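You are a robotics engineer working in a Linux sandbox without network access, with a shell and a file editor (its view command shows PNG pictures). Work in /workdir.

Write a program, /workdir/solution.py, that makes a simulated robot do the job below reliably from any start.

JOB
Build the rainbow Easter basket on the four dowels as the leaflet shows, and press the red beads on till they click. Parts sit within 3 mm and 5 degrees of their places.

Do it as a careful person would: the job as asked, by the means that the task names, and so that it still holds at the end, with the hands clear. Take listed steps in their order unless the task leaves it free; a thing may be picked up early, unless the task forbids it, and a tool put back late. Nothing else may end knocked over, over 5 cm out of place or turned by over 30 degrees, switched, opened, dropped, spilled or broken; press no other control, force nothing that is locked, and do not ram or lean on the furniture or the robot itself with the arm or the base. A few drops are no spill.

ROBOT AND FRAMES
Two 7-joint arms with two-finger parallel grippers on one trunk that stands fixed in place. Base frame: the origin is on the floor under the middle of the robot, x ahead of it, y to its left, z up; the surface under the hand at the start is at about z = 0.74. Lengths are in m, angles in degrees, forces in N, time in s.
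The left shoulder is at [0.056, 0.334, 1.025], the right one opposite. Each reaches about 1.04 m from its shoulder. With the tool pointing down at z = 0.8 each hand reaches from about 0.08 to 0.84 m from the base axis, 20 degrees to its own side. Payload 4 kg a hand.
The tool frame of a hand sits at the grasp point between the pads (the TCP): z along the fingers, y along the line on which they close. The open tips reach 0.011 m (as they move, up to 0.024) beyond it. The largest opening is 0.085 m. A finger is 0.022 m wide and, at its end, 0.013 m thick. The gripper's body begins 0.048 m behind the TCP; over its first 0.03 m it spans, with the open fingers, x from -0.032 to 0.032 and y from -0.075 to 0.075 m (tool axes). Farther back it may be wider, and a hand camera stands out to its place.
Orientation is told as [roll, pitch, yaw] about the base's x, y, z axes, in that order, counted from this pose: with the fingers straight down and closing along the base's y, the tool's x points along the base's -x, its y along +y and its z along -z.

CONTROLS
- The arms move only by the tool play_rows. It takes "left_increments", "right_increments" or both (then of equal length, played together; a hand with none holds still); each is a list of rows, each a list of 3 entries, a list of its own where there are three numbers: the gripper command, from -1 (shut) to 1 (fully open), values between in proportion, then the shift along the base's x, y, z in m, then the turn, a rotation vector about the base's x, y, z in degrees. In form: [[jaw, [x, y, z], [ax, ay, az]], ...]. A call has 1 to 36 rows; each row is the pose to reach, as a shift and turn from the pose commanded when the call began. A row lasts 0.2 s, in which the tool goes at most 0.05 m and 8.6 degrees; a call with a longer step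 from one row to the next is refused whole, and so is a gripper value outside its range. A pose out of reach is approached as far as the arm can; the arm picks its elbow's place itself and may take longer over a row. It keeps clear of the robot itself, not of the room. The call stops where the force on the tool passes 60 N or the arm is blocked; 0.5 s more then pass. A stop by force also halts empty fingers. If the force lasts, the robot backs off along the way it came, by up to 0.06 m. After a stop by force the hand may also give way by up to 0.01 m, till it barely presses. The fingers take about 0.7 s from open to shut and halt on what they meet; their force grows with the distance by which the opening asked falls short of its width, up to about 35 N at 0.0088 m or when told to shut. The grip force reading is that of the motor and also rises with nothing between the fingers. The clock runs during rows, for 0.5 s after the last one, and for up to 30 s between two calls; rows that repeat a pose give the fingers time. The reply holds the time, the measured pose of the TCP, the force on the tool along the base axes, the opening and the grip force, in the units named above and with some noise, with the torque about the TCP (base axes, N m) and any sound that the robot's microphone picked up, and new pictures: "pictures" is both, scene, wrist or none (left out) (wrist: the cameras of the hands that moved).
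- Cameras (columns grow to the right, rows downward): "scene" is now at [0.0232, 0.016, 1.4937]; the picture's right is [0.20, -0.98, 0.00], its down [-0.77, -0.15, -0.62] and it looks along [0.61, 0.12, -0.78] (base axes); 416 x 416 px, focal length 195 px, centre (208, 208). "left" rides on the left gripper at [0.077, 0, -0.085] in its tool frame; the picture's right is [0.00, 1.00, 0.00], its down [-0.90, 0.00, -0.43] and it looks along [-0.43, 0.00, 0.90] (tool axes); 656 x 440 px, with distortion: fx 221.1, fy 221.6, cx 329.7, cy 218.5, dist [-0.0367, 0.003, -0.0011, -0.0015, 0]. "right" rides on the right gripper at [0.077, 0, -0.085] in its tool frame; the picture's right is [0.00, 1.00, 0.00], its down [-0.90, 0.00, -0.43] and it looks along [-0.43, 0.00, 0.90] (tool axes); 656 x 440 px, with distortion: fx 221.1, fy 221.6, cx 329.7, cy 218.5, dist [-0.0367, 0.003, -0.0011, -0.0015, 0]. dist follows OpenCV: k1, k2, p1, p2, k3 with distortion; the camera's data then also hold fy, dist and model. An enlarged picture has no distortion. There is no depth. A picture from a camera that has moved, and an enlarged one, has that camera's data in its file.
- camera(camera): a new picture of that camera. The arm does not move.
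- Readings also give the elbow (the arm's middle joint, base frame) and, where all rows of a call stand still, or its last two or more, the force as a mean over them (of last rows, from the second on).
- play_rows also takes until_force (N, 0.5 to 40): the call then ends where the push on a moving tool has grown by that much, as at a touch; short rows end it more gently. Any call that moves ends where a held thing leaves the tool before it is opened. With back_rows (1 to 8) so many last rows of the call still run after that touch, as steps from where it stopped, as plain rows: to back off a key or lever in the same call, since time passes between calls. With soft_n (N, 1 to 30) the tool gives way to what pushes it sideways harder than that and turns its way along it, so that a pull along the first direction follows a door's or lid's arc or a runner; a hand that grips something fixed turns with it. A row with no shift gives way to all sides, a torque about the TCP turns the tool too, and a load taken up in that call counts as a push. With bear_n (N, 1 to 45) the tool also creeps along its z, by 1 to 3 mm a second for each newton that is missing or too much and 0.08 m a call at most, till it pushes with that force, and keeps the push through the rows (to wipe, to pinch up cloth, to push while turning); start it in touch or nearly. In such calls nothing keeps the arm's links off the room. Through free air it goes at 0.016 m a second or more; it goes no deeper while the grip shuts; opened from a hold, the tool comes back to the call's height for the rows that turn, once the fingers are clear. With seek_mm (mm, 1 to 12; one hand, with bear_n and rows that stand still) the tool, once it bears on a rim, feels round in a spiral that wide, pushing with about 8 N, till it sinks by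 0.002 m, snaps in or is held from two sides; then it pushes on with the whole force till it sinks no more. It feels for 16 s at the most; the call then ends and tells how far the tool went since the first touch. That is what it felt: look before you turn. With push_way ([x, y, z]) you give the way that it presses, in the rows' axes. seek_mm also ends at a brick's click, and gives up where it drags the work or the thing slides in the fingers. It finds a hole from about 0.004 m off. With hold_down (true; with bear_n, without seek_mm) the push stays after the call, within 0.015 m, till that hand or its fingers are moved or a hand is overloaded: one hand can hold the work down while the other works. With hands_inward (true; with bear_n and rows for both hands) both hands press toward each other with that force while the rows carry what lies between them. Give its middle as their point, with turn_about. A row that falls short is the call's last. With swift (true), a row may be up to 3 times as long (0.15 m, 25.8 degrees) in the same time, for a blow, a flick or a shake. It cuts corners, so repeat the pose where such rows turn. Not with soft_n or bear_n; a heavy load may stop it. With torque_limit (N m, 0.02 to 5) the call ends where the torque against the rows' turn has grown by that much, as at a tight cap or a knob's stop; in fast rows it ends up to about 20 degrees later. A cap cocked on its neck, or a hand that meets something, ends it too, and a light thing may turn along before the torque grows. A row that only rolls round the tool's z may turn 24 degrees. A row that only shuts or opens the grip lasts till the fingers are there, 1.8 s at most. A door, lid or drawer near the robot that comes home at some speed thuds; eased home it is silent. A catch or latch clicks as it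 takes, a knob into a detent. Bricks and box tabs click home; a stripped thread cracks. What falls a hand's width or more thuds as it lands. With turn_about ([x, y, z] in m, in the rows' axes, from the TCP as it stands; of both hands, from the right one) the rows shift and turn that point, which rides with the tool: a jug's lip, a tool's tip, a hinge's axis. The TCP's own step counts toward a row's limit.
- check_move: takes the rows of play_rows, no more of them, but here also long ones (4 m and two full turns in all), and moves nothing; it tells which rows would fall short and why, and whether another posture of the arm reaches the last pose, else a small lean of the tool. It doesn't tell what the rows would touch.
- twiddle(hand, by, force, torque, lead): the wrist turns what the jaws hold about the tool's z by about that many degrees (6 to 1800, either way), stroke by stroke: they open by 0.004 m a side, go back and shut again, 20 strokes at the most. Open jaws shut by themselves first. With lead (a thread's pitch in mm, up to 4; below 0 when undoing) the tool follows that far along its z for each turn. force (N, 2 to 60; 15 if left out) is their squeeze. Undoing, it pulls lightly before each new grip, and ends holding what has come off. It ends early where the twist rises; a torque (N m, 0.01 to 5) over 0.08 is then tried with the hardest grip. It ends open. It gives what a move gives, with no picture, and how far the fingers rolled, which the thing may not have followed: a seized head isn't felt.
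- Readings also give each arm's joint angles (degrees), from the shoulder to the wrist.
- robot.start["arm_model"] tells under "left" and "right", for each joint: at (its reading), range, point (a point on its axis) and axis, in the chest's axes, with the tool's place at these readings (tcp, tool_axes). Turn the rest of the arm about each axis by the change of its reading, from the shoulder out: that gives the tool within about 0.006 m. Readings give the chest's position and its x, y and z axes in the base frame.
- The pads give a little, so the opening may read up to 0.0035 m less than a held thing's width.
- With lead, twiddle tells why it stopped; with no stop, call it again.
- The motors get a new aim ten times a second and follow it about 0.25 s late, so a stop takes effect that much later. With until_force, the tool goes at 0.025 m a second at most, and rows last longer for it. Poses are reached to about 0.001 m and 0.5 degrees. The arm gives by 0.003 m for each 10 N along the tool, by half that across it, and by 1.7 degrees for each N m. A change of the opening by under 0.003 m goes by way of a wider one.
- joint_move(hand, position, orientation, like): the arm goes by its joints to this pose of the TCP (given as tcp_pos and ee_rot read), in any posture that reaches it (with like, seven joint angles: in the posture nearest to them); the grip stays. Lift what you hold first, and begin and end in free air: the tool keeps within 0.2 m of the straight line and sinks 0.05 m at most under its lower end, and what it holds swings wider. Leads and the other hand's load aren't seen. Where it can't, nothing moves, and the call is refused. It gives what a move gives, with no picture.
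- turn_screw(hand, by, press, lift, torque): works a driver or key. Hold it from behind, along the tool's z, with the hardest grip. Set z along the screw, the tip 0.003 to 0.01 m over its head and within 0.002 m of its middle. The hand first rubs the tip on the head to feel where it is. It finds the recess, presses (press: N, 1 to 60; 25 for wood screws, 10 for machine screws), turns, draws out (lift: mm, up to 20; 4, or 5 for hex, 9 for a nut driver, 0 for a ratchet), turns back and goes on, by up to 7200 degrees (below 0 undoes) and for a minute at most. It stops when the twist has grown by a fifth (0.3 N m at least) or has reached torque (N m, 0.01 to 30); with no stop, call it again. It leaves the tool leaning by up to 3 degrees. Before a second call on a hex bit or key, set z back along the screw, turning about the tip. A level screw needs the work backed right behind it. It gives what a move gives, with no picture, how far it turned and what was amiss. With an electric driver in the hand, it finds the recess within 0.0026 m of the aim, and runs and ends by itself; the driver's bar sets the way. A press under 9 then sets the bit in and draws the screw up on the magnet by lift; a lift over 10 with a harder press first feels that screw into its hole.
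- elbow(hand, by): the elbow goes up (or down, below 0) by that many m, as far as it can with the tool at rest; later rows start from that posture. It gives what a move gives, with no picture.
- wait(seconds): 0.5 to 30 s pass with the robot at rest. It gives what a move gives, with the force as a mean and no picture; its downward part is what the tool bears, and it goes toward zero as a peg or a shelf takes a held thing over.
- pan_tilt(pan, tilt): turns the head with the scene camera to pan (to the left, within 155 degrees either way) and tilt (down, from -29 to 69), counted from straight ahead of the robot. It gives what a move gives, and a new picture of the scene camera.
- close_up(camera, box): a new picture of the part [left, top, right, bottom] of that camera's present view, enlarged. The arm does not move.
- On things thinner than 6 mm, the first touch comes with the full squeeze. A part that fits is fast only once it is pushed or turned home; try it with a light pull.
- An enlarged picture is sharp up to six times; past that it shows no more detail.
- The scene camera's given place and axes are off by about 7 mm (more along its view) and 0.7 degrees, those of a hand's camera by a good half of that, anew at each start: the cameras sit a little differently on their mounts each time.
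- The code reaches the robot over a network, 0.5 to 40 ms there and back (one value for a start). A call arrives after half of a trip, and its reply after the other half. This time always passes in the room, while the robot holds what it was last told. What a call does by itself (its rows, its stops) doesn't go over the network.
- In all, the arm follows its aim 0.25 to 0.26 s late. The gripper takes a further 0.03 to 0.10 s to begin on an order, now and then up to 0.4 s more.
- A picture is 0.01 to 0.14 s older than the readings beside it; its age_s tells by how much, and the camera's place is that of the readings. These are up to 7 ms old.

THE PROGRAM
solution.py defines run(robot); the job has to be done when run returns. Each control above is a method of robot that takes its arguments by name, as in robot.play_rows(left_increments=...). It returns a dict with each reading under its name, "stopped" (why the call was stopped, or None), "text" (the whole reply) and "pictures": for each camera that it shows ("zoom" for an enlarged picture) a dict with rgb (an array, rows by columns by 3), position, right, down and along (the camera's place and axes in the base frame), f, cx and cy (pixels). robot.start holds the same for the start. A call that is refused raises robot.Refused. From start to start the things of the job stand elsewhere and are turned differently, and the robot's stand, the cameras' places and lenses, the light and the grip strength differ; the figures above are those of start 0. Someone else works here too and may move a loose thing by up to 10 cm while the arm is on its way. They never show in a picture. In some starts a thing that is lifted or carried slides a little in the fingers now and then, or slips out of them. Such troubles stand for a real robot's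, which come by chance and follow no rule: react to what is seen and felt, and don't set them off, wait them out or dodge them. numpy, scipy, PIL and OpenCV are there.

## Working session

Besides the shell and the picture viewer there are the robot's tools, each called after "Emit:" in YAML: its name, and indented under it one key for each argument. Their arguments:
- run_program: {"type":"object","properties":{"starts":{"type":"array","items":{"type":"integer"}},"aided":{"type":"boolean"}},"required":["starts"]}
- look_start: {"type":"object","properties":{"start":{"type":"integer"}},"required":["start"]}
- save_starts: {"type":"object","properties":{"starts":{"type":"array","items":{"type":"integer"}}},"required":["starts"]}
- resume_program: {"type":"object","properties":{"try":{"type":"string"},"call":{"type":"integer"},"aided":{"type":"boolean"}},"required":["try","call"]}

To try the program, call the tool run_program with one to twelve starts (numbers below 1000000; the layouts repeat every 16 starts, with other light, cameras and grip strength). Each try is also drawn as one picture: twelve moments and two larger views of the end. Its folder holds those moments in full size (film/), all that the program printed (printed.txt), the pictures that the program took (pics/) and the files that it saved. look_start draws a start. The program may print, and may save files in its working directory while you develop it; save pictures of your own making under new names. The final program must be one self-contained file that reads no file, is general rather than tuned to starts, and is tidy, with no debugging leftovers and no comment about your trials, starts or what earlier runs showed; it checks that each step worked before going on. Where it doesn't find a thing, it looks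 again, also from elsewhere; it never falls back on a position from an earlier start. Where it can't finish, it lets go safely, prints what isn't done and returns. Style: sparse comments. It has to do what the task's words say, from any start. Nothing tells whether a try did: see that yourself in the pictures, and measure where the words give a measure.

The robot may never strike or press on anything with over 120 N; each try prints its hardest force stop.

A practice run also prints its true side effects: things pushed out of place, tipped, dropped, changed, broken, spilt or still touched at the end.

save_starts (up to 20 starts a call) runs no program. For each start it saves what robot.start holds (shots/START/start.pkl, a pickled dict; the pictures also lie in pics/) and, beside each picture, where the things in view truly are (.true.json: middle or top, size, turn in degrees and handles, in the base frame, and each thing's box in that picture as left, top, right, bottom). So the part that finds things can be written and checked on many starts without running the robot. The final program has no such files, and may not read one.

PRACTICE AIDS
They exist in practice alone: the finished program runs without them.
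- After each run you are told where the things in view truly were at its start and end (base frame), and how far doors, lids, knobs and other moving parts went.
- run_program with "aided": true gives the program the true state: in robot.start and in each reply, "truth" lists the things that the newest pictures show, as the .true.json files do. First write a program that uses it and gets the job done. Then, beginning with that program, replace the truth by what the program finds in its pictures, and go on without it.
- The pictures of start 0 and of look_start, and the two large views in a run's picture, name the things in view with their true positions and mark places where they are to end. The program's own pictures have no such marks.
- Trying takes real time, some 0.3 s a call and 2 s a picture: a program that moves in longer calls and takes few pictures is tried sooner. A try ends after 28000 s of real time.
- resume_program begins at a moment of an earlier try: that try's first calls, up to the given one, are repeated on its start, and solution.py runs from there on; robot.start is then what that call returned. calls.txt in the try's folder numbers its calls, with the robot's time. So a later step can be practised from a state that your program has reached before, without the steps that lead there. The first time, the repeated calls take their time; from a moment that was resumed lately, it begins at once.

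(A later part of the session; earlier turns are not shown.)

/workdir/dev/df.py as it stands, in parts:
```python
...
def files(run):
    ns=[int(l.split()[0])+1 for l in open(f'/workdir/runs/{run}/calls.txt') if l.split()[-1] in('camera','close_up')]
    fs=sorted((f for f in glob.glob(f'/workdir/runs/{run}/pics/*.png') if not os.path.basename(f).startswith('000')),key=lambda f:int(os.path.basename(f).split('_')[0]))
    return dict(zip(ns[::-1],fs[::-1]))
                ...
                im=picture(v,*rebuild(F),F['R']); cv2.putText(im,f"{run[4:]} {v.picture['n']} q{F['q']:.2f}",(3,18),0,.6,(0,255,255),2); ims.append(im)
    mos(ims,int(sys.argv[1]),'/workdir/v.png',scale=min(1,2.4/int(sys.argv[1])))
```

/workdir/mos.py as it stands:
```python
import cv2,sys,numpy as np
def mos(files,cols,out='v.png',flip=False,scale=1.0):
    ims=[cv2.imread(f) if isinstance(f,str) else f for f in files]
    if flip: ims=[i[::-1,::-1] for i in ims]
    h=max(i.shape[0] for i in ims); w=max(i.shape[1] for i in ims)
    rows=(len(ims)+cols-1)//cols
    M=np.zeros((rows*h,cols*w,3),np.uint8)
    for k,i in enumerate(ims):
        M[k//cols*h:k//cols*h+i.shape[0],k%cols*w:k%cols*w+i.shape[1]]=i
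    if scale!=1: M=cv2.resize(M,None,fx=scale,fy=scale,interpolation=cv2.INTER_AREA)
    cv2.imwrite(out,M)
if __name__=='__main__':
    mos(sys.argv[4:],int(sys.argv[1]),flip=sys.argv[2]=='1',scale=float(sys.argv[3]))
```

Emit:
run_program:
  starts: [102,107,109,98,112,113,115,116,117,121,124,127]

```text
start 102: the program ran to its end; ended at 1597 s after 989 calls; force stops 0; side effects: none; picture: runs/016_start102/film.png
truly, at the start (base frame, m): dowel base middle [0.417, 0.206, 0.794], turned -173.0 degrees; basket slat middle [0.471, -0.027, 0.752], turned -84.0 degrees; basket slat middle [0.411, 0.542, 0.752], turned -176.0 degrees; basket slat middle [0.611, -0.025, 0.752], turned -90.0 degrees; basket slat middle [0.637, 0.52, 0.752], turned 8.0 degrees; basket slat middle [0.395, 0.375, 0.752], turned -92.0 degrees; basket slat middle [0.744, 0.086, 0.744], turned -78.0 degrees; basket slat middle [0.676, 0.325, 0.752], turned -114.0 degrees; basket slat middle [0.662, -0.048, 0.752], turned -92.0 degrees; basket slat middle [0.353, -0.154, 0.75], turned 85.0 degrees; basket slat middle [0.449, 0.375, 0.752], turned -90.0 degrees; basket slat middle [0.536, -0.213, 0.752], turned -156.0 degrees; basket slat middle [0.707, 0.46, 0.752], turned -178.0 degrees; basket hoop middle [0.625, 0.175, 0.792], turned -90.0 degrees; wooden bead middle [0.564, 0.435, 0.757], turned -41.0 degrees; wooden bead middle [0.441, 0.478, 0.757], turned -140.0 degrees
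truly, at the end (base frame, m): dowel base middle [0.418, 0.206, 0.794], turned -172.0 degrees; basket slat middle [0.364, 0.198, 0.772], turned -82.0 degrees; basket slat middle [0.472, 0.214, 0.772], turned 98.0 degrees; basket slat middle [0.425, 0.152, 0.781], turned 8.0 degrees; basket slat middle [0.41, 0.26, 0.781], turned 8.0 degrees; basket slat middle [0.472, 0.214, 0.79], turned 98.0 degrees; basket slat middle [0.364, 0.198, 0.79], turned -82.0 degrees; basket slat middle [0.426, 0.152, 0.799], turned -172.0 degrees; basket slat middle [0.411, 0.261, 0.799], turned 8.0 degrees; basket slat middle [0.363, 0.198, 0.808], turned -82.0 degrees; basket slat middle [0.472, 0.214, 0.808], turned 98.0 degrees; basket slat middle [0.425, 0.152, 0.817], turned -172.0 degrees; basket slat middle [0.411, 0.261, 0.817], turned -172.0 degrees; basket hoop middle [0.532, 0.192, 0.824], turned -87.0 degrees; wooden bead middle [0.441, 0.478, 0.757], turned -140.0 degrees; blue t-shirt middle [0.46, -0.538, 0.763]
injected blue slat
Trying again: the blue slat slipped out of the fingers.
Trying again: the blue slat has moved.
injected green slat
Trying again: the green slat slipped out of the fingers.
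injected yellow slat
Trying again: the yellow slat slipped out of the fingers.
injected white hoop
Trying again: the white hoop slipped out of the fingers.
Trying again: no white hoop is to be seen.
Trying again: no white hoop is to be seen.
Trying again: no white hoop is to be seen.
Trying again: no white hoop is to be seen.
Trying again: no white hoop is to be seen.
Trying again: no white hoop is to be seen.
Trying again: no white hoop is to be seen.
dev stop
time 1597 calls 989 troubles 8

start 107: the program ran to its end; ended at 1622 s after 1042 calls; force stops 0; side effects: none; picture: runs/016_start107/film.png
truly, at the start (base frame, m): dowel base middle [0.352, 0.075, 0.794], turned -90.0 degrees; basket slat middle [0.248, 0.103, 0.744], turned -90.0 degrees; basket slat middle [0.479, 0.475, 0.752], turned 37.0 degrees; basket slat middle [0.511, -0.125, 0.752], turned -90.0 degrees; basket slat middle [0.594, 0.237, 0.752], turned 66.0 degrees; basket slat middle [0.295, 0.275, 0.752], turned -92.0 degrees; basket slat middle [0.457, -0.125, 0.752], turned -92.0 degrees; basket slat middle [0.457, 0.275, 0.752], turned -92.0 degrees; basket slat middle [0.565, -0.125, 0.752], turned -88.0 degrees; basket slat middle [0.328, -0.144, 0.752], turned 26.0 degrees; basket slat middle [0.366, 0.31, 0.752], turned 118.0 degrees; basket slat middle [0.34, -0.343, 0.752], turned -142.0 degrees; basket slat middle [0.511, 0.275, 0.752], turned -90.0 degrees; basket hoop middle [0.537, 0.058, 0.792], turned -46.0 degrees; wooden bead middle [0.632, 0.333, 0.749], turned -89.0 degrees; wooden bead middle [0.559, 0.367, 0.757], turned -37.0 degrees
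truly, at the end (base frame, m): dowel base middle [0.354, 0.077, 0.794], turned -90.0 degrees; basket slat middle [0.409, 0.077, 0.772], turned -90.0 degrees; basket slat middle [0.299, 0.077, 0.772], turned -90.0 degrees; basket slat middle [0.353, 0.023, 0.781], turned 0.0 degrees; basket slat middle [0.353, 0.132, 0.781], turned 0.0 degrees; basket slat middle [0.299, 0.078, 0.79], turned -90.0 degrees; basket slat middle [0.408, 0.077, 0.79], turned -90.0 degrees; basket slat middle [0.353, 0.132, 0.799], turned 0.0 degrees; basket slat middle [0.354, 0.022, 0.799], turned -180.0 degrees; basket slat middle [0.299, 0.077, 0.808], turned 90.0 degrees; basket slat middle [0.409, 0.077, 0.808], turned 90.0 degrees; basket slat middle [0.354, 0.132, 0.817], turned 180.0 degrees; basket slat middle [0.354, 0.022, 0.817], turned 0.0 degrees; basket hoop middle [0.354, 0.077, 0.866], turned -90.0 degrees; wooden bead middle [0.321, 0.137, 0.83], turned -87.0 degrees; wooden bead middle [0.376, -0.231, 0.757], turned -86.0 degrees
injected pink slat
Trying again: the pink slat slipped out of the fingers.
injected white hoop
Trying again: the white hoop slipped out of the fingers.
injected red bead
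Trying again: the red bead slipped out of the fingers.
Trying again: no hand can get at the red bead.
Trying again: no hand can get at the red bead.
Trying again: no hand can get at the red bead.
Trying again: no hand can get at the red bead.
Trying again: no hand can get at the red bead.
Trying again: no hand can get at the red bead.
Trying again: no hand can get at the red bead.
Trying again: no hand can get at the red bead.
dev stop
time 1622 calls 1042 troubles 8

start 109: the program ran to its end; ended at 1667 s after 1157 calls; force stops 0; side effects: none; picture: runs/016_start109/film.png
truly, at the start (base frame, m): dowel base middle [0.367, 0.045, 0.794], turned -173.0 degrees; basket slat middle [0.551, -0.308, 0.752], turned -169.0 degrees; basket slat middle [0.45, 0.305, 0.752], turned 100.0 degrees; basket slat middle [0.683, -0.126, 0.744], turned -107.0 degrees; basket slat middle [0.483, 0.105, 0.752], turned -92.0 degrees; basket slat middle [0.345, 0.275, 0.752], turned -92.0 degrees; basket slat middle [0.363, -0.289, 0.752], turned 119.0 degrees; basket slat middle [0.507, 0.275, 0.752], turned -92.0 degrees; basket slat middle [0.538, -0.096, 0.752], turned 50.0 degrees; basket slat middle [0.345, -0.125, 0.752], turned -92.0 degrees; basket slat middle [0.386, 0.272, 0.752], turned 95.0 degrees; basket slat middle [0.453, -0.125, 0.752], turned -88.0 degrees; basket slat middle [0.613, 0.409, 0.752], turned -3.0 degrees; basket hoop middle [0.618, 0.095, 0.789], turned -97.0 degrees; wooden bead middle [0.347, 0.444, 0.757], turned 68.0 degrees; wooden bead middle [0.67, 0.299, 0.749], turned -76.0 degrees
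truly, at the end (base frame, m): dowel base middle [0.368, 0.045, 0.794], turned -172.0 degrees; basket slat middle [0.314, 0.038, 0.772], turned -83.0 degrees; basket slat middle [0.422, 0.053, 0.772], turned 98.0 degrees; basket slat middle [0.376, -0.009, 0.781], turned -172.0 degrees; basket slat middle [0.361, 0.099, 0.781], turned -172.0 degrees; basket slat middle [0.314, 0.038, 0.79], turned -82.0 degrees; basket slat middle [0.422, 0.052, 0.79], turned -82.0 degrees; basket slat middle [0.376, -0.01, 0.799], turned 8.0 degrees; basket slat middle [0.362, 0.099, 0.799], turned -172.0 degrees; basket slat middle [0.314, 0.038, 0.808], turned -82.0 degrees; basket slat middle [0.423, 0.052, 0.808], turned 98.0 degrees; basket slat middle [0.375, -0.01, 0.817], turned 8.0 degrees; basket slat middle [0.362, 0.099, 0.817], turned 8.0 degrees; basket hoop middle [0.267, -0.011, 0.805], turned -85.0 degrees; wooden bead middle [0.347, 0.444, 0.757], turned 68.0 degrees; wooden bead middle [0.386, -0.07, 0.757], turned -129.0 degrees
injected green slat
Trying again: the green slat slipped out of the fingers.
injected green slat
Trying again: the green slat slipped out of the fingers.
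injected yellow slat
Trying again: the yellow slat slipped out of the fingers.
injected white hoop
Trying again: the white hoop slipped out of the fingers.
Trying again: no white hoop is to be seen.
Trying again: no white hoop is to be seen.
Trying again: no white hoop is to be seen.
Trying again: no white hoop is to be seen.
Trying again: no white hoop is to be seen.
Trying again: no white hoop is to be seen.
Trying again: no white hoop is to be seen.
Trying again: no white hoop is to be seen.
dev stop
time 1667 calls 1157 troubles 8

start 98: the program ran to its end; ended at 1910 s after 1110 calls; force stops 0; side effects: none; picture: runs/016_start98/film.png
truly, at the start (base frame, m): dowel base middle [0.302, 0.075, 0.794], turned -90.0 degrees; basket slat middle [0.299, -0.125, 0.752], turned -90.0 degrees; basket slat middle [0.408, 0.449, 0.752], turned -135.0 degrees; basket slat middle [0.422, -0.263, 0.752], turned -91.0 degrees; basket slat middle [0.498, 0.334, 0.752], turned 84.0 degrees; basket slat middle [0.286, 0.395, 0.752], turned -128.0 degrees; basket slat middle [0.581, -0.005, 0.744], turned -88.0 degrees; basket slat middle [0.407, 0.308, 0.752], turned -78.0 degrees; basket slat middle [0.564, -0.212, 0.751], turned 34.0 degrees; basket slat middle [0.245, -0.125, 0.752], turned -92.0 degrees; basket slat middle [0.195, 0.306, 0.744], turned 92.0 degrees; basket slat middle [0.366, -0.223, 0.752], turned 74.0 degrees; basket slat middle [0.564, 0.298, 0.744], turned -89.0 degrees; basket hoop middle [0.483, 0.038, 0.792], turned -4.0 degrees; wooden bead middle [0.304, 0.297, 0.757], turned -49.0 degrees; wooden bead middle [0.441, 0.17, 0.757], turned 171.0 degrees
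truly, at the end (base frame, m): dowel base middle [0.316, 0.122, 0.794], turned -140.0 degrees; basket slat middle [0.352, 0.079, 0.772], turned -140.0 degrees; basket slat middle [0.281, 0.164, 0.772], turned 40.0 degrees; basket slat middle [0.274, 0.086, 0.781], turned -50.0 degrees; basket slat middle [0.359, 0.157, 0.781], turned -50.0 degrees; basket slat middle [0.28, 0.164, 0.79], turned 41.0 degrees; basket slat middle [0.351, 0.079, 0.79], turned -140.0 degrees; basket slat middle [0.344, 0.238, 0.752], turned -2.0 degrees; basket slat middle [0.423, 0.302, 0.752], turned 180.0 degrees; basket slat middle [0.245, -0.125, 0.752], turned -92.0 degrees; basket slat middle [0.195, 0.306, 0.744], turned 92.0 degrees; basket slat middle [0.366, -0.223, 0.752], turned 74.0 degrees; basket slat middle [0.564, 0.298, 0.744], turned -89.0 degrees; basket hoop middle [0.391, 0.097, 0.812], turned -115.0 degrees; wooden bead middle [0.304, 0.297, 0.757], turned -49.0 degrees; wooden bead middle [0.453, 0.167, 0.757], turned 171.0 degrees
injected purple slat
Trying again: the purple slat slipped out of the fingers.
injected purple slat
Trying again: the purple slat slipped out of the fingers.
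injected blue slat
Trying again: the blue slat slipped out of the fingers.
injected blue slat
Trying again: the blue slat slipped out of the fingers.
Trying again: the fingers missed the green slat.
Trying again: the fingers met something beside the yellow slat.
Trying again: the fingers missed the yellow slat.
Trying again: the fingers met something beside the yellow slat.
Trying again: the base is not to be seen.
Trying again: the base is not to be seen.
Trying again: the base is not to be seen.
Trying again: the base is not to be seen.
Stopped: a yellow slat could not be fitted. Not fitted: 2 yellow slat, 2 orange slat, 2 pink slat, 1 white hoop, 4 red bead.
time 1910 calls 1110 troubles 8

start 112: the program ran to its end; ended at 1323 s after 905 calls; force stops 0; side effects: none; picture: runs/016_start112/film.png
truly, at the start (base frame, m): dowel base middle [0.505, 0.126, 0.794], turned -90.0 degrees; basket slat middle [0.664, -0.252, 0.752], turned 53.0 degrees; basket slat middle [0.555, 0.326, 0.752], turned -88.0 degrees; basket slat middle [0.665, -0.073, 0.752], turned -90.0 degrees; basket slat middle [0.657, 0.242, 0.752], turned -171.0 degrees; basket slat middle [0.467, 0.527, 0.752], turned -147.0 degrees; basket slat middle [0.611, -0.073, 0.752], turned -92.0 degrees; basket slat middle [0.638, 0.519, 0.752], turned 19.0 degrees; basket slat middle [0.719, -0.073, 0.752], turned -88.0 degrees; basket slat middle [0.509, -0.284, 0.752], turned -3.0 degrees; basket slat middle [0.466, 0.321, 0.752], turned 58.0 degrees; basket slat middle [0.542, -0.034, 0.752], turned -59.0 degrees; basket slat middle [0.649, 0.401, 0.752], turned -97.0 degrees; basket hoop middle [0.712, 0.114, 0.792], turned -69.0 degrees; wooden bead middle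 [0.605, 0.336, 0.757], turned -150.0 degrees; wooden bead middle [0.692, 0.433, 0.757], turned 69.0 degrees
truly, at the end (base frame, m): dowel base middle [0.537, 0.13, 0.794], turned -91.0 degrees; basket slat middle [0.482, 0.132, 0.772], turned 89.0 degrees; basket slat middle [0.591, 0.129, 0.772], turned -91.0 degrees; basket slat middle [0.538, 0.185, 0.781], turned -1.0 degrees; basket slat middle [0.536, 0.076, 0.781], turned 179.0 degrees; basket slat middle [0.482, 0.131, 0.79], turned 89.0 degrees; basket slat middle [0.592, 0.129, 0.79], turned -91.0 degrees; basket slat middle [0.538, 0.185, 0.799], turned -1.0 degrees; basket slat middle [0.536, 0.076, 0.799], turned 179.0 degrees; basket slat middle [0.591, 0.13, 0.808], turned 89.0 degrees; basket slat middle [0.482, 0.131, 0.808], turned -91.0 degrees; basket slat middle [0.535, 0.075, 0.817], turned -1.0 degrees; basket slat middle [0.537, 0.185, 0.817], turned 179.0 degrees; basket hoop middle [0.537, 0.131, 0.866], turned -91.0 degrees; wooden bead middle [0.593, 0.184, 0.839], turned 68.0 degrees; wooden bead middle [0.483, 0.186, 0.839], turned -110.0 degrees
injected blue slat
Trying again: the blue slat slipped out of the fingers.
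injected red bead
Trying again: the red bead slipped out of the fingers.
injected red bead
Trying again: the red bead slipped out of the fingers.
time 1323 calls 905 troubles 0

start 113: the program ran to its end; ended at 1583 s after 994 calls; force stops 0; side effects: none; picture: runs/016_start113/film.png
truly, at the start (base frame, m): dowel base middle [0.452, 0.075, 0.794], turned -90.0 degrees; basket slat middle [0.433, -0.195, 0.752], turned 10.0 degrees; basket slat middle [0.488, 0.254, 0.752], turned 89.0 degrees; basket slat middle [0.735, 0.069, 0.744], turned 94.0 degrees; basket slat middle [0.666, 0.299, 0.752], turned -84.0 degrees; basket slat middle [0.404, 0.251, 0.752], turned -81.0 degrees; basket slat middle [0.557, -0.125, 0.752], turned -92.0 degrees; basket slat middle [0.557, 0.275, 0.752], turned -92.0 degrees; basket slat middle [0.542, -0.325, 0.752], turned -6.0 degrees; basket slat middle [0.692, -0.097, 0.752], turned 77.0 degrees; basket slat middle [0.449, 0.275, 0.752], turned -90.0 degrees; basket slat middle [0.348, -0.085, 0.749], turned 88.0 degrees; basket slat middle [0.407, 0.465, 0.752], turned -125.0 degrees; basket hoop middle [0.625, 0.075, 0.792], turned -90.0 degrees; wooden bead middle [0.716, 0.207, 0.749], turned -16.0 degrees; wooden bead middle [0.546, 0.476, 0.757], turned 89.0 degrees
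truly, at the end (base frame, m): dowel base middle [0.452, 0.075, 0.794], turned -90.0 degrees; basket slat middle [0.506, 0.076, 0.772], turned 90.0 degrees; basket slat middle [0.397, 0.075, 0.772], turned 90.0 degrees; basket slat middle [0.451, 0.13, 0.781], turned 0.0 degrees; basket slat middle [0.452, 0.021, 0.781], turned 0.0 degrees; basket slat middle [0.397, 0.076, 0.79], turned -90.0 degrees; basket slat middle [0.506, 0.076, 0.79], turned -90.0 degrees; basket slat middle [0.451, 0.131, 0.799], turned 0.0 degrees; basket slat middle [0.452, 0.02, 0.799], turned 0.0 degrees; basket slat middle [0.397, 0.075, 0.808], turned -90.0 degrees; basket slat middle [0.348, -0.085, 0.749], turned 88.0 degrees; basket slat middle [0.407, 0.465, 0.752], turned -125.0 degrees; basket hoop middle [0.625, 0.075, 0.792], turned -90.0 degrees; wooden bead middle [0.546, 0.476, 0.757], turned 89.0 degrees; blue t-shirt middle [0.461, -0.638, 0.763]; basket parts board middle [0.53, 0.075, 0.744], turned -90.0 degrees
injected green slat
Trying again: the green slat slipped out of the fingers.
injected yellow slat
Trying again: the yellow slat slipped out of the fingers.
injected orange slat
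Trying again: the orange slat slipped out of the fingers.
Trying again: no orange slat is to be seen.
Trying again: no orange slat is to be seen.
Trying again: no orange slat is to be seen.
Trying again: no orange slat is to be seen.
Trying again: no orange slat is to be seen.
Trying again: no orange slat is to be seen.
Trying again: no orange slat is to be seen.
Trying again: no orange slat is to be seen.
dev stop
time 1583 calls 994 troubles 8

start 115: the program ran to its end; ended at 1696 s after 1066 calls; force stops 0; side effects: none; picture: runs/016_start115/film.png
truly, at the start (base frame, m): dowel base middle [0.348, 0.039, 0.794], turned -164.0 degrees; basket slat middle [0.362, -0.139, 0.752], turned -90.0 degrees; basket slat middle [0.426, 0.277, 0.752], turned 94.0 degrees; basket slat middle [0.409, -0.324, 0.752], turned 4.0 degrees; basket slat middle [0.596, 0.271, 0.752], turned -112.0 degrees; basket slat middle [0.294, 0.226, 0.752], turned 91.0 degrees; basket slat middle [0.47, -0.139, 0.752], turned -92.0 degrees; basket slat middle [0.361, 0.431, 0.752], turned 138.0 degrees; basket slat middle [0.596, -0.173, 0.752], turned -74.0 degrees; basket slat middle [0.292, -0.232, 0.752], turned 79.0 degrees; basket slat middle [0.364, 0.261, 0.752], turned -90.0 degrees; basket slat middle [0.416, -0.139, 0.752], turned -88.0 degrees; basket slat middle [0.526, 0.26, 0.752], turned -90.0 degrees; basket hoop middle [0.57, 0.048, 0.792], turned -177.0 degrees; wooden bead middle [0.243, 0.398, 0.749], turned 67.0 degrees; wooden bead middle [0.499, 0.409, 0.757], turned -4.0 degrees
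truly, at the end (base frame, m): dowel base middle [0.314, 0.058, 0.794], turned -152.0 degrees; basket slat middle [0.267, 0.032, 0.772], turned -62.0 degrees; basket slat middle [0.364, 0.083, 0.772], turned 118.0 degrees; basket slat middle [0.341, 0.009, 0.781], turned 28.0 degrees; basket slat middle [0.289, 0.106, 0.781], turned -152.0 degrees; basket slat middle [0.364, 0.083, 0.79], turned 118.0 degrees; basket slat middle [0.266, 0.032, 0.79], turned -62.0 degrees; basket slat middle [0.289, 0.106, 0.799], turned -152.0 degrees; basket slat middle [0.34, 0.009, 0.799], turned -152.0 degrees; basket slat middle [0.266, 0.032, 0.808], turned 118.0 degrees; basket slat middle [0.363, 0.084, 0.808], turned -62.0 degrees; basket slat middle [0.341, 0.009, 0.817], turned -152.0 degrees; basket slat middle [0.29, 0.106, 0.817], turned 28.0 degrees; basket hoop middle [0.315, 0.058, 0.866], turned -62.0 degrees; wooden bead middle [0.243, 0.398, 0.749], turned 67.0 degrees; blue t-shirt middle [0.36, -0.638, 0.763]
injected purple slat
Trying again: the purple slat slipped out of the fingers.
injected purple slat
Trying again: the purple slat slipped out of the fingers.
injected green slat
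Trying again: the green slat slipped out of the fingers.
Trying again: no hand can get at the green slat.
injected white hoop
Trying again: the white hoop slipped out of the fingers.
Trying again: no white hoop is to be seen.
Trying again: no white hoop is to be seen.
Trying again: no white hoop is to be seen.
Trying again: no white hoop is to be seen.
Trying again: no white hoop is to be seen.
Trying again: no white hoop is to be seen.
Trying again: no white hoop is to be seen.
dev stop
time 1696 calls 1066 troubles 8

start 116: the program ran to its end; ended at 1076 s after 745 calls; force stops 0; side effects: none; picture: runs/016_start116/film.png
truly, at the start (base frame, m): dowel base middle [0.425, 0.062, 0.794], turned 82.0 degrees; basket slat middle [0.698, -0.068, 0.752], turned 140.0 degrees; basket slat middle [0.606, 0.407, 0.752], turned -174.0 degrees; basket slat middle [0.57, -0.296, 0.752], turned -76.0 degrees; basket slat middle [0.667, 0.295, 0.752], turned 73.0 degrees; basket slat middle [0.398, 0.313, 0.752], turned -95.0 degrees; basket slat middle [0.557, -0.125, 0.752], turned -92.0 degrees; basket slat middle [0.409, 0.415, 0.752], turned -8.0 degrees; basket slat middle [0.693, -0.21, 0.752], turned 112.0 degrees; basket slat middle [0.419, -0.114, 0.752], turned -92.0 degrees; basket slat middle [0.598, 0.466, 0.752], turned -15.0 degrees; basket slat middle [0.434, -0.351, 0.751], turned -16.0 degrees; basket slat middle [0.611, 0.275, 0.752], turned -90.0 degrees; basket hoop middle [0.624, 0.103, 0.792], turned 105.0 degrees; wooden bead middle [0.47, 0.197, 0.757], turned -25.0 degrees; wooden bead middle [0.457, 0.471, 0.757], turned 180.0 degrees
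truly, at the end (base frame, m): dowel base middle [0.424, 0.064, 0.794], turned 83.0 degrees; basket slat middle [0.478, 0.058, 0.772], turned -97.0 degrees; basket slat middle [0.369, 0.07, 0.772], turned 83.0 degrees; basket slat middle [0.417, 0.01, 0.781], turned -7.0 degrees; basket slat middle [0.43, 0.119, 0.781], turned -7.0 degrees; basket slat middle [0.369, 0.071, 0.79], turned 83.0 degrees; basket slat middle [0.478, 0.057, 0.79], turned -97.0 degrees; basket slat middle [0.43, 0.118, 0.799], turned -7.0 degrees; basket slat middle [0.417, 0.01, 0.799], turned 173.0 degrees; basket slat middle [0.479, 0.057, 0.808], turned -97.0 degrees; basket slat middle [0.369, 0.071, 0.808], turned -97.0 degrees; basket slat middle [0.417, 0.01, 0.817], turned -7.0 degrees; basket slat middle [0.429, 0.119, 0.817], turned -7.0 degrees; basket hoop middle [0.581, 0.098, 0.821], turned 99.0 degrees; wooden bead middle [0.47, 0.197, 0.757], turned -25.0 degrees; wooden bead middle [0.457, 0.471, 0.757], turned 180.0 degrees
injected white hoop
Trying again: the white hoop slipped out of the fingers.
Trying again: no hand can get at the white hoop.
Trying again: no hand can get at the white hoop.
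Trying again: no hand can get at the white hoop.
Trying again: no hand can get at the white hoop.
Trying again: no hand can get at the white hoop.
Trying again: no hand can get at the white hoop.
Trying again: no hand can get at the white hoop.
Trying again: no hand can get at the white hoop.
dev stop
time 1076 calls 745 troubles 8

start 117: the program ran to its end; ended at 2052 s after 1249 calls; force stops 0; side effects: none; picture: runs/016_start117/film.png
truly, at the start (base frame, m): dowel base middle [0.402, 0.125, 0.794], turned -90.0 degrees; basket slat middle [0.399, -0.075, 0.752], turned -90.0 degrees; basket slat middle [0.562, 0.471, 0.752], turned 139.0 degrees; basket slat middle [0.561, -0.075, 0.752], turned -90.0 degrees; basket slat middle [0.691, 0.246, 0.744], turned -73.0 degrees; basket slat middle [0.469, 0.284, 0.752], turned 76.0 degrees; basket slat middle [0.335, -0.276, 0.752], turned -72.0 degrees; basket slat middle [0.449, 0.543, 0.752], turned 89.0 degrees; basket slat middle [0.489, -0.281, 0.752], turned -1.0 degrees; basket slat middle [0.345, -0.075, 0.752], turned -92.0 degrees; basket slat middle [0.399, 0.325, 0.752], turned -90.0 degrees; basket slat middle [0.501, -0.035, 0.752], turned -107.0 degrees; basket slat middle [0.561, 0.325, 0.752], turned -90.0 degrees; basket hoop middle [0.575, 0.125, 0.792], turned -90.0 degrees; wooden bead middle [0.421, 0.432, 0.757], turned -166.0 degrees; wooden bead middle [0.294, 0.384, 0.749], turned -102.0 degrees
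truly, at the end (base frame, m): dowel base middle [0.322, 0.068, 0.792], turned -107.0 degrees; basket slat middle [0.271, 0.084, 0.769], turned -107.0 degrees; basket slat middle [0.375, 0.053, 0.773], turned 73.0 degrees; basket slat middle [0.307, 0.016, 0.779], turned -17.0 degrees; basket slat middle [0.339, 0.121, 0.781], turned -17.0 degrees; basket slat middle [0.27, 0.084, 0.786], turned 73.0 degrees; basket slat middle [0.375, 0.053, 0.791], turned 73.0 degrees; basket slat middle [0.307, 0.016, 0.797], turned -17.0 degrees; basket slat middle [0.338, 0.121, 0.798], turned 163.0 degrees; basket slat middle [0.374, 0.053, 0.809], turned -107.0 degrees; basket slat middle [0.27, 0.085, 0.804], turned -107.0 degrees; basket slat middle [0.337, 0.121, 0.816], turned -17.0 degrees; basket slat middle [0.306, 0.016, 0.815], turned -17.0 degrees; basket hoop middle [0.318, 0.068, 0.864], turned -107.0 degrees; wooden bead middle [0.421, 0.432, 0.757], turned -166.0 degrees; wooden bead middle [0.294, 0.384, 0.749], turned -102.0 degrees
injected purple slat
Trying again: the purple slat slipped out of the fingers.
injected purple slat
Trying again: the purple slat slipped out of the fingers.
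injected green slat
Trying again: the green slat slipped out of the fingers.
injected green slat
Trying again: the green slat slipped out of the fingers.
injected yellow slat
Trying again: the yellow slat slipped out of the fingers.
injected pink slat
Trying again: the pink slat slipped out of the fingers.
injected pink slat
Trying again: the pink slat slipped out of the fingers.
injected white hoop
Trying again: the white hoop slipped out of the fingers.
Trying again: no white hoop is to be seen.
Trying again: no white hoop is to be seen.
Trying again: no white hoop is to be seen.
Trying again: no white hoop is to be seen.
Trying again: no white hoop is to be seen.
Trying again: no white hoop is to be seen.
Trying again: no white hoop is to be seen.
Trying again: no white hoop is to be seen.
dev stop
time 2052 calls 1249 troubles 8

start 121: the program ran to its end; ended at 1814 s after 1145 calls; force stops 0; side effects: none; picture: runs/016_start121/film.png
truly, at the start (base frame, m): dowel base middle [0.35, 0.072, 0.794], turned -91.0 degrees; basket slat middle [0.342, -0.128, 0.752], turned -91.0 degrees; basket slat middle [0.399, 0.311, 0.752], turned 87.0 degrees; basket slat middle [0.51, -0.015, 0.752], turned 6.0 degrees; basket slat middle [0.567, 0.267, 0.752], turned -89.0 degrees; basket slat middle [0.528, 0.442, 0.752], turned 114.0 degrees; basket slat middle [0.379, -0.347, 0.752], turned -96.0 degrees; basket slat middle [0.459, 0.269, 0.752], turned -93.0 degrees; basket slat middle [0.509, -0.128, 0.752], turned -16.0 degrees; basket slat middle [0.288, -0.127, 0.752], turned -93.0 degrees; basket slat middle [0.351, 0.272, 0.752], turned -91.0 degrees; basket slat middle [0.396, -0.129, 0.752], turned -89.0 degrees; basket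 slat middle [0.513, 0.268, 0.752], turned -91.0 degrees; basket hoop middle [0.577, 0.11, 0.792], turned -174.0 degrees; wooden bead middle [0.447, 0.373, 0.757], turned 137.0 degrees; wooden bead middle [0.28, 0.296, 0.757], turned -147.0 degrees
truly, at the end (base frame, m): dowel base middle [0.348, 0.071, 0.794], turned -91.0 degrees; basket slat middle [0.403, 0.07, 0.772], turned -91.0 degrees; basket slat middle [0.294, 0.071, 0.772], turned 89.0 degrees; basket slat middle [0.347, 0.015, 0.781], turned -1.0 degrees; basket slat middle [0.349, 0.125, 0.781], turned -1.0 degrees; basket slat middle [0.293, 0.072, 0.79], turned 89.0 degrees; basket slat middle [0.403, 0.069, 0.79], turned -91.0 degrees; basket slat middle [0.349, 0.125, 0.799], turned -1.0 degrees; basket slat middle [0.347, 0.016, 0.799], turned -1.0 degrees; basket slat middle [0.403, 0.07, 0.808], turned -91.0 degrees; basket slat middle [0.293, 0.071, 0.808], turned -91.0 degrees; basket slat middle [0.35, 0.126, 0.817], turned 0.0 degrees; basket slat middle [0.347, 0.016, 0.817], turned -1.0 degrees; basket hoop middle [0.348, 0.07, 0.866], turned -91.0 degrees; wooden bead middle [0.404, 0.125, 0.839], turned 84.0 degrees; wooden bead middle [0.292, 0.017, 0.839], turned 137.0 degrees
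injected blue slat
Trying again: the blue slat slipped out of the fingers.
injected orange slat
Trying again: the orange slat slipped out of the fingers.
Trying again: the pink slat has moved.
injected pink slat
Trying again: the pink slat slipped out of the fingers.
injected red bead
Trying again: the red bead slipped out of the fingers.
injected red bead
Trying again: the red bead slipped out of the fingers.
time 1814 calls 1145 troubles 1

start 124: the program ran to its end; ended at 933 s after 477 calls; force stops 0; side effects: none; picture: runs/016_start124/film.png
truly, at the start (base frame, m): dowel base middle [0.528, 0.06, 0.794], turned 174.0 degrees; basket slat middle [0.404, 0.044, 0.749], turned -90.0 degrees; basket slat middle [0.553, 0.275, 0.752], turned -88.0 degrees; basket slat middle [0.661, -0.125, 0.752], turned -90.0 degrees; basket slat middle [0.715, 0.275, 0.752], turned -88.0 degrees; basket slat middle [0.495, 0.501, 0.749], turned 0.0 degrees; basket slat middle [0.581, -0.108, 0.752], turned 46.0 degrees; basket slat middle [0.601, 0.304, 0.752], turned -93.0 degrees; basket slat middle [0.736, -0.189, 0.752], turned -53.0 degrees; basket slat middle [0.436, -0.176, 0.752], turned 98.0 degrees; basket slat middle [0.407, 0.256, 0.752], turned -74.0 degrees; basket slat middle [0.568, -0.281, 0.752], turned 51.0 degrees; basket slat middle [0.674, 0.417, 0.752], turned 89.0 degrees; basket hoop middle [0.719, 0.092, 0.792], turned -159.0 degrees; wooden bead middle [0.605, 0.453, 0.757], turned -149.0 degrees; wooden bead middle [0.786, 0.267, 0.749], turned 72.0 degrees
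truly, at the end (base frame, m): dowel base middle [0.528, 0.059, 0.794], turned 174.0 degrees; basket slat middle [0.583, 0.052, 0.772], turned 84.0 degrees; basket slat middle [0.473, 0.064, 0.772], turned -97.0 degrees; basket slat middle [0.546, -0.042, 0.752], turned 172.0 degrees; basket slat middle [0.534, 0.113, 0.781], turned -6.0 degrees; basket slat middle [0.495, 0.501, 0.749], turned 0.0 degrees; basket slat middle [0.581, -0.108, 0.752], turned 46.0 degrees; basket slat middle [0.601, 0.304, 0.752], turned -93.0 degrees; basket slat middle [0.736, -0.189, 0.752], turned -53.0 degrees; basket slat middle [0.436, -0.176, 0.752], turned 98.0 degrees; basket slat middle [0.407, 0.256, 0.752], turned -74.0 degrees; basket slat middle [0.568, -0.281, 0.752], turned 51.0 degrees; basket slat middle [0.674, 0.417, 0.752], turned 89.0 degrees; basket hoop middle [0.719, 0.092, 0.792], turned -159.0 degrees; wooden bead middle [0.605, 0.453, 0.757], turned -149.0 degrees; wooden bead middle [0.493, -0.093, 0.757], turned -26.0 degrees
Trying again: the fingers missed the purple slat.
Trying again: the fingers missed the purple slat.
injected blue slat
Trying again: the blue slat slipped out of the fingers.
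Trying again: no hand can get at the blue slat.
Trying again: no hand can get at the blue slat.
Trying again: no hand can get at the blue slat.
Trying again: no hand can get at the blue slat.
Trying again: no hand can get at the blue slat.
Trying again: no hand can get at the blue slat.
dev stop
time 933 calls 477 troubles 8

start 127: the program ran to its end; ended at 1635 s after 1047 calls; force stops 0; side effects: none; picture: runs/016_start127/film.png
truly, at the start (base frame, m): dowel base middle [0.418, 0.174, 0.794], turned -92.0 degrees; basket slat middle [0.456, -0.215, 0.752], turned 155.0 degrees; basket slat middle [0.474, 0.589, 0.752], turned 135.0 degrees; basket slat middle [0.572, -0.03, 0.752], turned -92.0 degrees; basket slat middle [0.643, 0.326, 0.752], turned 72.0 degrees; basket slat middle [0.296, 0.22, 0.744], turned -93.0 degrees; basket slat middle [0.524, 0.002, 0.752], turned -94.0 degrees; basket slat middle [0.501, 0.401, 0.752], turned 50.0 degrees; basket slat middle [0.701, -0.083, 0.75], turned 175.0 degrees; basket slat middle [0.356, -0.025, 0.752], turned -94.0 degrees; basket slat middle [0.43, 0.301, 0.752], turned -176.0 degrees; basket slat middle [0.464, -0.028, 0.752], turned -90.0 degrees; basket slat middle [0.583, 0.369, 0.752], turned -92.0 degrees; basket hoop middle [0.591, 0.169, 0.792], turned -92.0 degrees; wooden bead middle [0.294, 0.478, 0.749], turned -98.0 degrees; wooden bead middle [0.655, 0.459, 0.757], turned -134.0 degrees
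truly, at the end (base frame, m): dowel base middle [0.36, 0.114, 0.792], turned -92.0 degrees; basket slat middle [0.415, 0.112, 0.772], turned -92.0 degrees; basket slat middle [0.305, 0.116, 0.77], turned 88.0 degrees; basket slat middle [0.358, 0.059, 0.78], turned -2.0 degrees; basket slat middle [0.362, 0.168, 0.78], turned -2.0 degrees; basket slat middle [0.414, 0.112, 0.79], turned -92.0 degrees; basket slat middle [0.305, 0.116, 0.788], turned -92.0 degrees; basket slat middle [0.361, 0.168, 0.798], turned -2.0 degrees; basket slat middle [0.358, 0.059, 0.798], turned 178.0 degrees; basket slat middle [0.414, 0.112, 0.808], turned -92.0 degrees; basket slat middle [0.304, 0.116, 0.806], turned 88.0 degrees; basket slat middle [0.357, 0.058, 0.816], turned -2.0 degrees; basket slat middle [0.36, 0.168, 0.816], turned 178.0 degrees; basket hoop middle [0.357, 0.113, 0.865], turned -92.0 degrees; wooden bead middle [0.294, 0.478, 0.749], turned -98.0 degrees; wooden bead middle [0.421, -0.073, 0.757], turned 156.0 degrees
injected green slat
Trying again: the green slat slipped out of the fingers.
Trying again: no hand can get at the green slat.
injected green slat
Trying again: the green slat slipped out of the fingers.
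injected orange slat
Trying again: the orange slat slipped out of the fingers.
injected orange slat
Trying again: the orange slat slipped out of the fingers.
injected white hoop
Trying again: the white hoop slipped out of the fingers.
Trying again: no white hoop is to be seen.
Trying again: no white hoop is to be seen.
Trying again: no white hoop is to be seen.
Trying again: no white hoop is to be seen.
Trying again: no white hoop is to be seen.
Trying again: no white hoop is to be seen.
Trying again: no white hoop is to be seen.
dev stop
time 1635 calls 1047 troubles 8
```

```bash
cd /workdir && for s in 98 112 115 117 127; do echo "#### $s"; grep -E "INJECTED|TROUBLE|hunt|find_base|SHORT|reply|line_up" runs/016_start$s/notes.txt | grep -v snap | sed -E 's/line_up (True|False).* base (\[[^]]*\] y[-0-9.]*).*/base \2/' | awk '{k=$3 substr($4,1,5) substr($5,1,4); if($3=="base" && k==last) next; last=k; print}' | cut -c1-170 | head -34; done
```

```text
#### 98
[5 16s] find_base [0.2958 0.0793 0.767 ] y0.4 rp[ 0. -0.]
[65 113s]    reply: heard: thud
[65 113s] INJECTED drop of purple slat at [0.4129 0.2127 0.8883] rel base [0.1108 0.138  0.1213] row 11 of 23
[65 113s] TROUBLE in travel the purple slat slipped out of the fingers
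[100 176s] base [0.302  0.0747 0.767 ] y0.1
[133 227s] INJECTED drop of purple slat at [0.2909 0.0981 0.8861] rel base [-0.011   0.0235  0.1191] row 11 of 17
[133 227s] TROUBLE in travel the purple slat slipped out of the fingers
[182 318s] hunt True purple slat [0.3164 0.1254 0.7721] y98.4 rp[-0.8  0.1] 3.4s
[229 410s] base [0.302  0.0745 0.767 ] y0.2
[254 446s] INJECTED drop of blue slat at [0.3016 0.1302 0.8744] rel base [-0.0004  0.0557  0.1074] row 16 of 17
[254 446s] TROUBLE in travel the blue slat slipped out of the fingers
[307 541s] hunt True blue slat [0.3024 0.1293 0.7811] y0.2 rp[ 1.1 -0.2] 2.4s
[325 572s] INJECTED drop of blue slat at [0.3006 0.0195 0.8867] rel base [-0.0014 -0.055   0.1197] row 15 of 18
[325 572s] TROUBLE in travel the blue slat slipped out of the fingers
[367 662s] base [0.3004 0.0744 0.767 ] y0.1
[500 861s] TROUBLE in pick the fingers missed the green slat
[558 970s] hunt True green slat [ 0.386  -0.0642  0.7525] y164.7 rp[ 0. -0.] 2.8s
[595 1032s] base [0.3011 0.0744 0.767 ] y-0.4
[650 1098s] TROUBLE in pick the fingers met something beside the yellow slat
[698 1182s]    reply: stopped in row 1 (left hand): the held thing left the tool
[698 1182s] TROUBLE in pick the fingers missed the yellow slat
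[746 1276s] TROUBLE in pick the fingers met something beside the yellow slat
[827 1417s] TROUBLE in find_base the base is not to be seen
[951 1656s] TROUBLE in find_base the base is not to be seen
[1028 1776s] TROUBLE in find_base the base is not to be seen
[1104 1895s] TROUBLE in find_base the base is not to be seen
#### 112
[5 15s] find_base [0.5015 0.1323 0.767 ] y0.2 rp[ 0. -0.]
[23 43s] find_base [0.532  0.1337 0.767 ] y0.3 rp[ 0. -0.]
[88 148s] base [0.536  0.1273 0.7672] y0.3
[146 230s]    reply: heard: thud
[146 230s] INJECTED drop of blue slat at [0.5934 0.0024 0.8847] rel base [ 0.0581 -0.1243  0.1175] row 8 of 18
[146 230s] TROUBLE in travel the blue slat slipped out of the fingers
[182 285s] base [0.5346 0.1273 0.7672] y-0.3
[277 412s] hunt True green slat [ 0.611  -0.0738  0.7525] y88.2 rp[ 0. -0.] 2.9s
[292 443s] base [0.5364 0.1267 0.7672] y-0.5
[533 758s] INJECTED drop of red bead at [0.482  0.1858 0.8725] rel base [-0.0551  0.0566  0.1053] row 16 of 18
[533 758s] TROUBLE in travel the red bead slipped out of the fingers
[571 807s] base [0.5373 0.1283 0.7672] y-0.6
[595 851s] INJECTED drop of red bead at [0.589  0.0724 0.8771] rel base [ 0.0517 -0.0559  0.1099] row 14 of 15
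[595 851s] TROUBLE in travel the red bead slipped out of the fingers
[645 924s] hunt True red bead [0.5881 0.0729 0.8406] y-0.6 rp[ 0. -0.] 2.3s
[680 972s] base [0.5371 0.1305 0.7672] y-1.1
[796 1158s] base [0.5368 0.1298 0.7672] y-1.0
[869 1269s] base [0.5369 0.13   0.7672] y-1.0
[899 1310s] base [0.5369 0.1289 0.7672] y-1.1
#### 115
[5 15s] find_base [0.3483 0.0343 0.767 ] y16.5 rp[ 0. -0.]
[66 111s]    reply: heard: thud
[66 111s] INJECTED drop of purple slat at [0.4005 0.0526 0.8863] rel base [0.0533 0.0141 0.1184] row 11 of 14
[66 111s] TROUBLE in travel the purple slat slipped out of the fingers
[143 259s] base [0.3478 0.0377 0.7679] y16.4
[169 298s]    reply: heard: thud
[169 298s] INJECTED drop of purple slat at [ 0.3372 -0.0564  0.8838] rel base [-0.0106 -0.0941  0.1159] row 5 of 12
[169 298s] TROUBLE in travel the purple slat slipped out of the fingers
[211 359s] base [0.348  0.0376 0.7679] y16.3
[328 521s] INJECTED drop of green slat at [0.3978 0.0561 0.8755] rel base [0.0516 0.0164 0.1076] row 12 of 13
[328 521s] TROUBLE in travel the green slat slipped out of the fingers
[379 607s] hunt True green slat [0.3726 0.0257 0.7895] y117.8 rp[-1.3 -0.1] 14.1s
[385 627s] TROUBLE in grasp no hand can get at the green slat
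[436 742s] hunt True green slat [0.3725 0.0256 0.7893] y-62.2 rp[1.6 0.1] 11.5s
[457 778s] base [0.347  0.0395 0.7679] y16.6
[488 816s] hunt True yellow slat [0.3598 0.431  0.7525] y137.9 rp[ 0. -0.] 2.8s
[504 842s] base [0.3474 0.0398 0.7679] y16.9
[536 888s] base [0.3464 0.0402 0.7679] y17.2
[685 1090s] INJECTED drop of white hoop at [0.3463 0.042  0.9512] rel base [ 0.0006 -0.0006  0.1833] row 19 of 20
[685 1090s] TROUBLE in travel the white hoop slipped out of the fingers
[737 1172s] hunt False white hoop [0.3457 0.0426 0.7679] y17.3 rp[ 0. -0.] 3.4s
[737 1172s] TROUBLE in next_part no white hoop is to be seen
[785 1246s] hunt False white hoop [0.3457 0.0426 0.7679] y17.3 rp[ 0. -0.] 3.6s
[785 1246s] TROUBLE in next_part no white hoop is to be seen
[833 1330s] hunt False white hoop [0.3457 0.0426 0.7679] y17.3 rp[ 0. -0.] 3.6s
[833 1330s] TROUBLE in next_part no white hoop is to be seen
[883 1407s] hunt False white hoop [0.3457 0.0426 0.7679] y17.3 rp[ 0. -0.] 3.7s
[883 1407s] TROUBLE in next_part no white hoop is to be seen
[934 1490s] hunt False white hoop [0.3457 0.0426 0.7679] y17.3 rp[ 0. -0.] 4.1s
[934 1490s] TROUBLE in next_part no white hoop is to be seen
[984 1566s] hunt False white hoop [0.3457 0.0426 0.7679] y17.3 rp[ 0. -0.] 3.4s
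[984 1566s] TROUBLE in next_part no white hoop is to be seen
[1033 1646s] hunt False white hoop [0.3457 0.0426 0.7679] y17.3 rp[ 0. -0.] 4.0s
[1033 1646s] TROUBLE in next_part no white hoop is to be seen
#### 117
[5 14s] find_base [0.4008 0.1233 0.767 ] y0.1 rp[ 0. -0.]
[65 113s] INJECTED drop of purple slat at [0.4572 0.1251 0.8753] rel base [0.0553 0.0004 0.108 ] row 18 of 19
[65 113s] TROUBLE in travel the purple slat slipped out of the fingers
[116 209s] hunt True purple slat [0.4562 0.1252 0.7723] y89.9 rp[ 2.  -0.1] 2.5s
[132 233s]    reply: heard: thud
[132 233s] INJECTED drop of purple slat at [0.3475 0.1248 0.8849] rel base [-0.0544  0.0001  0.1176] row 10 of 13
[132 233s] TROUBLE in travel the purple slat slipped out of the fingers
[184 327s] hunt True purple slat [0.3633 0.088  0.7723] y-89.5 rp[-4.  -0.1] 3.9s
[207 386s] base [0.4018 0.1247 0.7673] y0.1
[311 533s] INJECTED drop of green slat at [0.3548 0.1308 0.8893] rel base [-0.0466  0.0056  0.122 ] row 10 of 15
[311 533s] TROUBLE in travel the green slat slipped out of the fingers
[363 620s] hunt True green slat [0.3733 0.1674 0.7896] y53.1 rp[ 3.  -6.3] 4.1s
[406 717s] base [0.4011 0.1249 0.7673] y-0.3
[433 758s] INJECTED drop of green slat at [0.4583 0.0699 0.8841] rel base [ 0.0572 -0.055   0.1168] row 20 of 27
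[433 758s] TROUBLE in travel the green slat slipped out of the fingers
[494 890s] base [0.4006 0.1244 0.7673] y-0.2
[519 922s]    reply: heard: thud
[519 922s] INJECTED drop of yellow slat at [ 0.467  -0.0634  0.885 ] rel base [ 0.0664 -0.1878  0.1177] row 7 of 16
[519 922s] TROUBLE in travel the yellow slat slipped out of the fingers
[555 977s] base [0.4006 0.1249 0.7673] y-0.2
[699 1186s]    reply: heard: thud
[699 1186s] INJECTED drop of pink slat at [0.4542 0.0189 0.8862] rel base [ 0.0535 -0.1031  0.1189] row 7 of 16
[699 1186s] TROUBLE in travel the pink slat slipped out of the fingers
[736 1241s] base [0.4016 0.123  0.7673] y-0.9
[762 1281s] INJECTED drop of pink slat at [0.4198 0.177  0.876 ] rel base [0.0182 0.054  0.1087] row 10 of 11
[762 1281s] TROUBLE in travel the pink slat slipped out of the fingers
[811 1355s] hunt True pink slat [0.4023 0.1782 0.8168] y-0.6 rp[0.4 0.2] 2.4s
[828 1379s] INJECTED drop of white hoop at [0.4003 0.1224 0.9513] rel base [-0.0013 -0.0006  0.184 ] row 11 of 12
[828 1379s] TROUBLE in travel the white hoop slipped out of the fingers
[878 1457s] hunt False white hoop [0.4016 0.123  0.7673] y-0.9 rp[ 0. -0.] 2.9s
[878 1457s] TROUBLE in next_part no white hoop is to be seen
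[929 1536s] hunt False white hoop [0.4016 0.123  0.7673] y-0.9 rp[ 0. -0.] 4.1s
[929 1536s] TROUBLE in next_part no white hoop is to be seen
[977 1614s] hunt False white hoop [0.4016 0.123  0.7673] y-0.9 rp[ 0. -0.] 3.7s
#### 127
[6 16s] find_base [0.419 0.174 0.767] y-1.1 rp[ 0. -0.]
[69 116s] base [0.4184 0.1733 0.7674] y-1.5
[207 330s]    reply: heard: thud
[207 330s] INJECTED drop of green slat at [0.4125 0.2839 0.885 ] rel base [-0.0053  0.11    0.1176] row 11 of 24
[207 330s] TROUBLE in travel the green slat slipped out of the fingers
[247 389s] base [0.4177 0.1738 0.7674] y-1.4
[255 400s] TROUBLE in grasp no hand can get at the green slat
[311 508s] INJECTED drop of green slat at [0.4716 0.1742 0.8745] rel base [0.0539 0.0004 0.1071] row 20 of 22
[311 508s] TROUBLE in travel the green slat slipped out of the fingers
[363 600s] hunt True green slat [0.4554 0.192  0.7872] y122.7 rp[-4.3 -5.5] 3.7s
[387 636s] base [0.4185 0.1742 0.7674] y-1.6
[474 765s] INJECTED drop of orange slat at [0.4725 0.1728 0.8765] rel base [ 0.0548 -0.0022  0.1091] row 13 of 14
[474 765s] TROUBLE in travel the orange slat slipped out of the fingers
[526 850s] hunt True orange slat [0.4742 0.1742 0.8079] y88.6 rp[ 0.3 -0.2] 2.4s
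[541 874s] INJECTED drop of orange slat at [0.3986 0.2374 0.8855] rel base [-0.0191  0.0624  0.1181] row 8 of 18
[541 874s] TROUBLE in travel the orange slat slipped out of the fingers
[577 927s] base [0.4182 0.1754 0.7674] y-1.4
[657 1029s] INJECTED drop of white hoop at [0.4172 0.1757 0.9515] rel base [-0.001  -0.0005  0.1841] row 11 of 12
[657 1029s] TROUBLE in travel the white hoop slipped out of the fingers
[712 1106s] hunt False white hoop [0.4182 0.1762 0.7674] y-1.6 rp[ 0. -0.] 3.2s
[712 1106s] TROUBLE in next_part no white hoop is to be seen
[761 1183s] hunt False white hoop [0.4182 0.1762 0.7674] y-1.6 rp[ 0. -0.] 3.6s
[761 1183s] TROUBLE in next_part no white hoop is to be seen
[811 1262s] hunt False white hoop [0.4182 0.1762 0.7674] y-1.6 rp[ 0. -0.] 3.3s
[811 1262s] TROUBLE in next_part no white hoop is to be seen
[860 1340s] hunt False white hoop [0.4182 0.1762 0.7674] y-1.6 rp[ 0. -0.] 3.5s
[860 1340s] TROUBLE in next_part no white hoop is to be seen
[911 1422s] hunt False white hoop [0.4182 0.1762 0.7674] y-1.6 rp[ 0. -0.] 3.2s
[911 1422s] TROUBLE in next_part no white hoop is to be seen
[963 1503s] hunt False white hoop [0.4182 0.1762 0.7674] y-1.6 rp[ 0. -0.] 3.2s
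[963 1503s] TROUBLE in next_part no white hoop is to be seen
[1011 1580s] hunt False white hoop [0.4182 0.1762 0.7674] y-1.6 rp[ 0. -0.] 3.8s
[1011 1580s] TROUBLE in next_part no white hoop is to be seen
```

```bash
cd /workdir && cat > dev/after.py <<'EOF'
# after.py run-prefix regex k : k-th picture after each matching note
from df import *
import re
ims=[]
for d in sorted(glob.glob(f'/workdir/runs/{sys.argv[1]}*')):
    run=os.path.basename(d); F=files(run); ks=sorted(F)
    for l in open(d+'/notes.txt'):
        if re.search(sys.argv[2],l):
            n=int(l[1:].split()[0]); later=[k for k in ks if k>n]
            for k in map(int,sys.argv[3].split(',')):
                k=later[k] if k>=0 else [q for q in ks if q<=n+1][k]
                im=cv2.resize(cv2.imread(F[k]),(656,440)); cv2.putText(im,f'{run[9:]} {k}',(5,35),0,1.2,(0,255,255),3); ims.append(im)
c=int(sys.argv[4]) if len(sys.argv)>4 else 4
mos(ims,c,'/workdir/v.png',scale=min(1,2.6/c))
EOF
cd dev && python - <<'EOF'
import sys; sys.path.insert(0,'/workdir')
from mos import mos; import cv2,glob
print(sorted(glob.glob('/workdir/runs/016_start102/film/*')))
ims=[]
for s in (102,109,115,116,117,127,98,107):
    f=sorted(glob.glob(f'/workdir/runs/016_start{s}/film/*'))
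    im=cv2.imread(f'/workdir/runs/016_start{s}/film.png'); h,w=im.shape[:2]; print(h,w); break
EOF
```

```text
['/workdir/runs/016_start102/film/00_0s.png', '/workdir/runs/016_start102/film/01_47s.png', '/workdir/runs/016_start102/film/02_105s.png', '/workdir/runs/016_start102/film/03_153s.png', '/workdir/runs/016_start102/film/04_240s.png', '/workdir/runs/016_start102/film/05_365s.png', '/workdir/runs/016_start102/film/06_562s.png', '/workdir/runs/016_start102/film/07_781s.png', '/workdir/runs/016_start102/film/08_966s.png', '/workdir/runs/016_start102/film/09_1129s.png', '/workdir/runs/016_start102/film/10_1399s.png', '/workdir/runs/016_start102/film/11_1597s.png']
1000 1280
```

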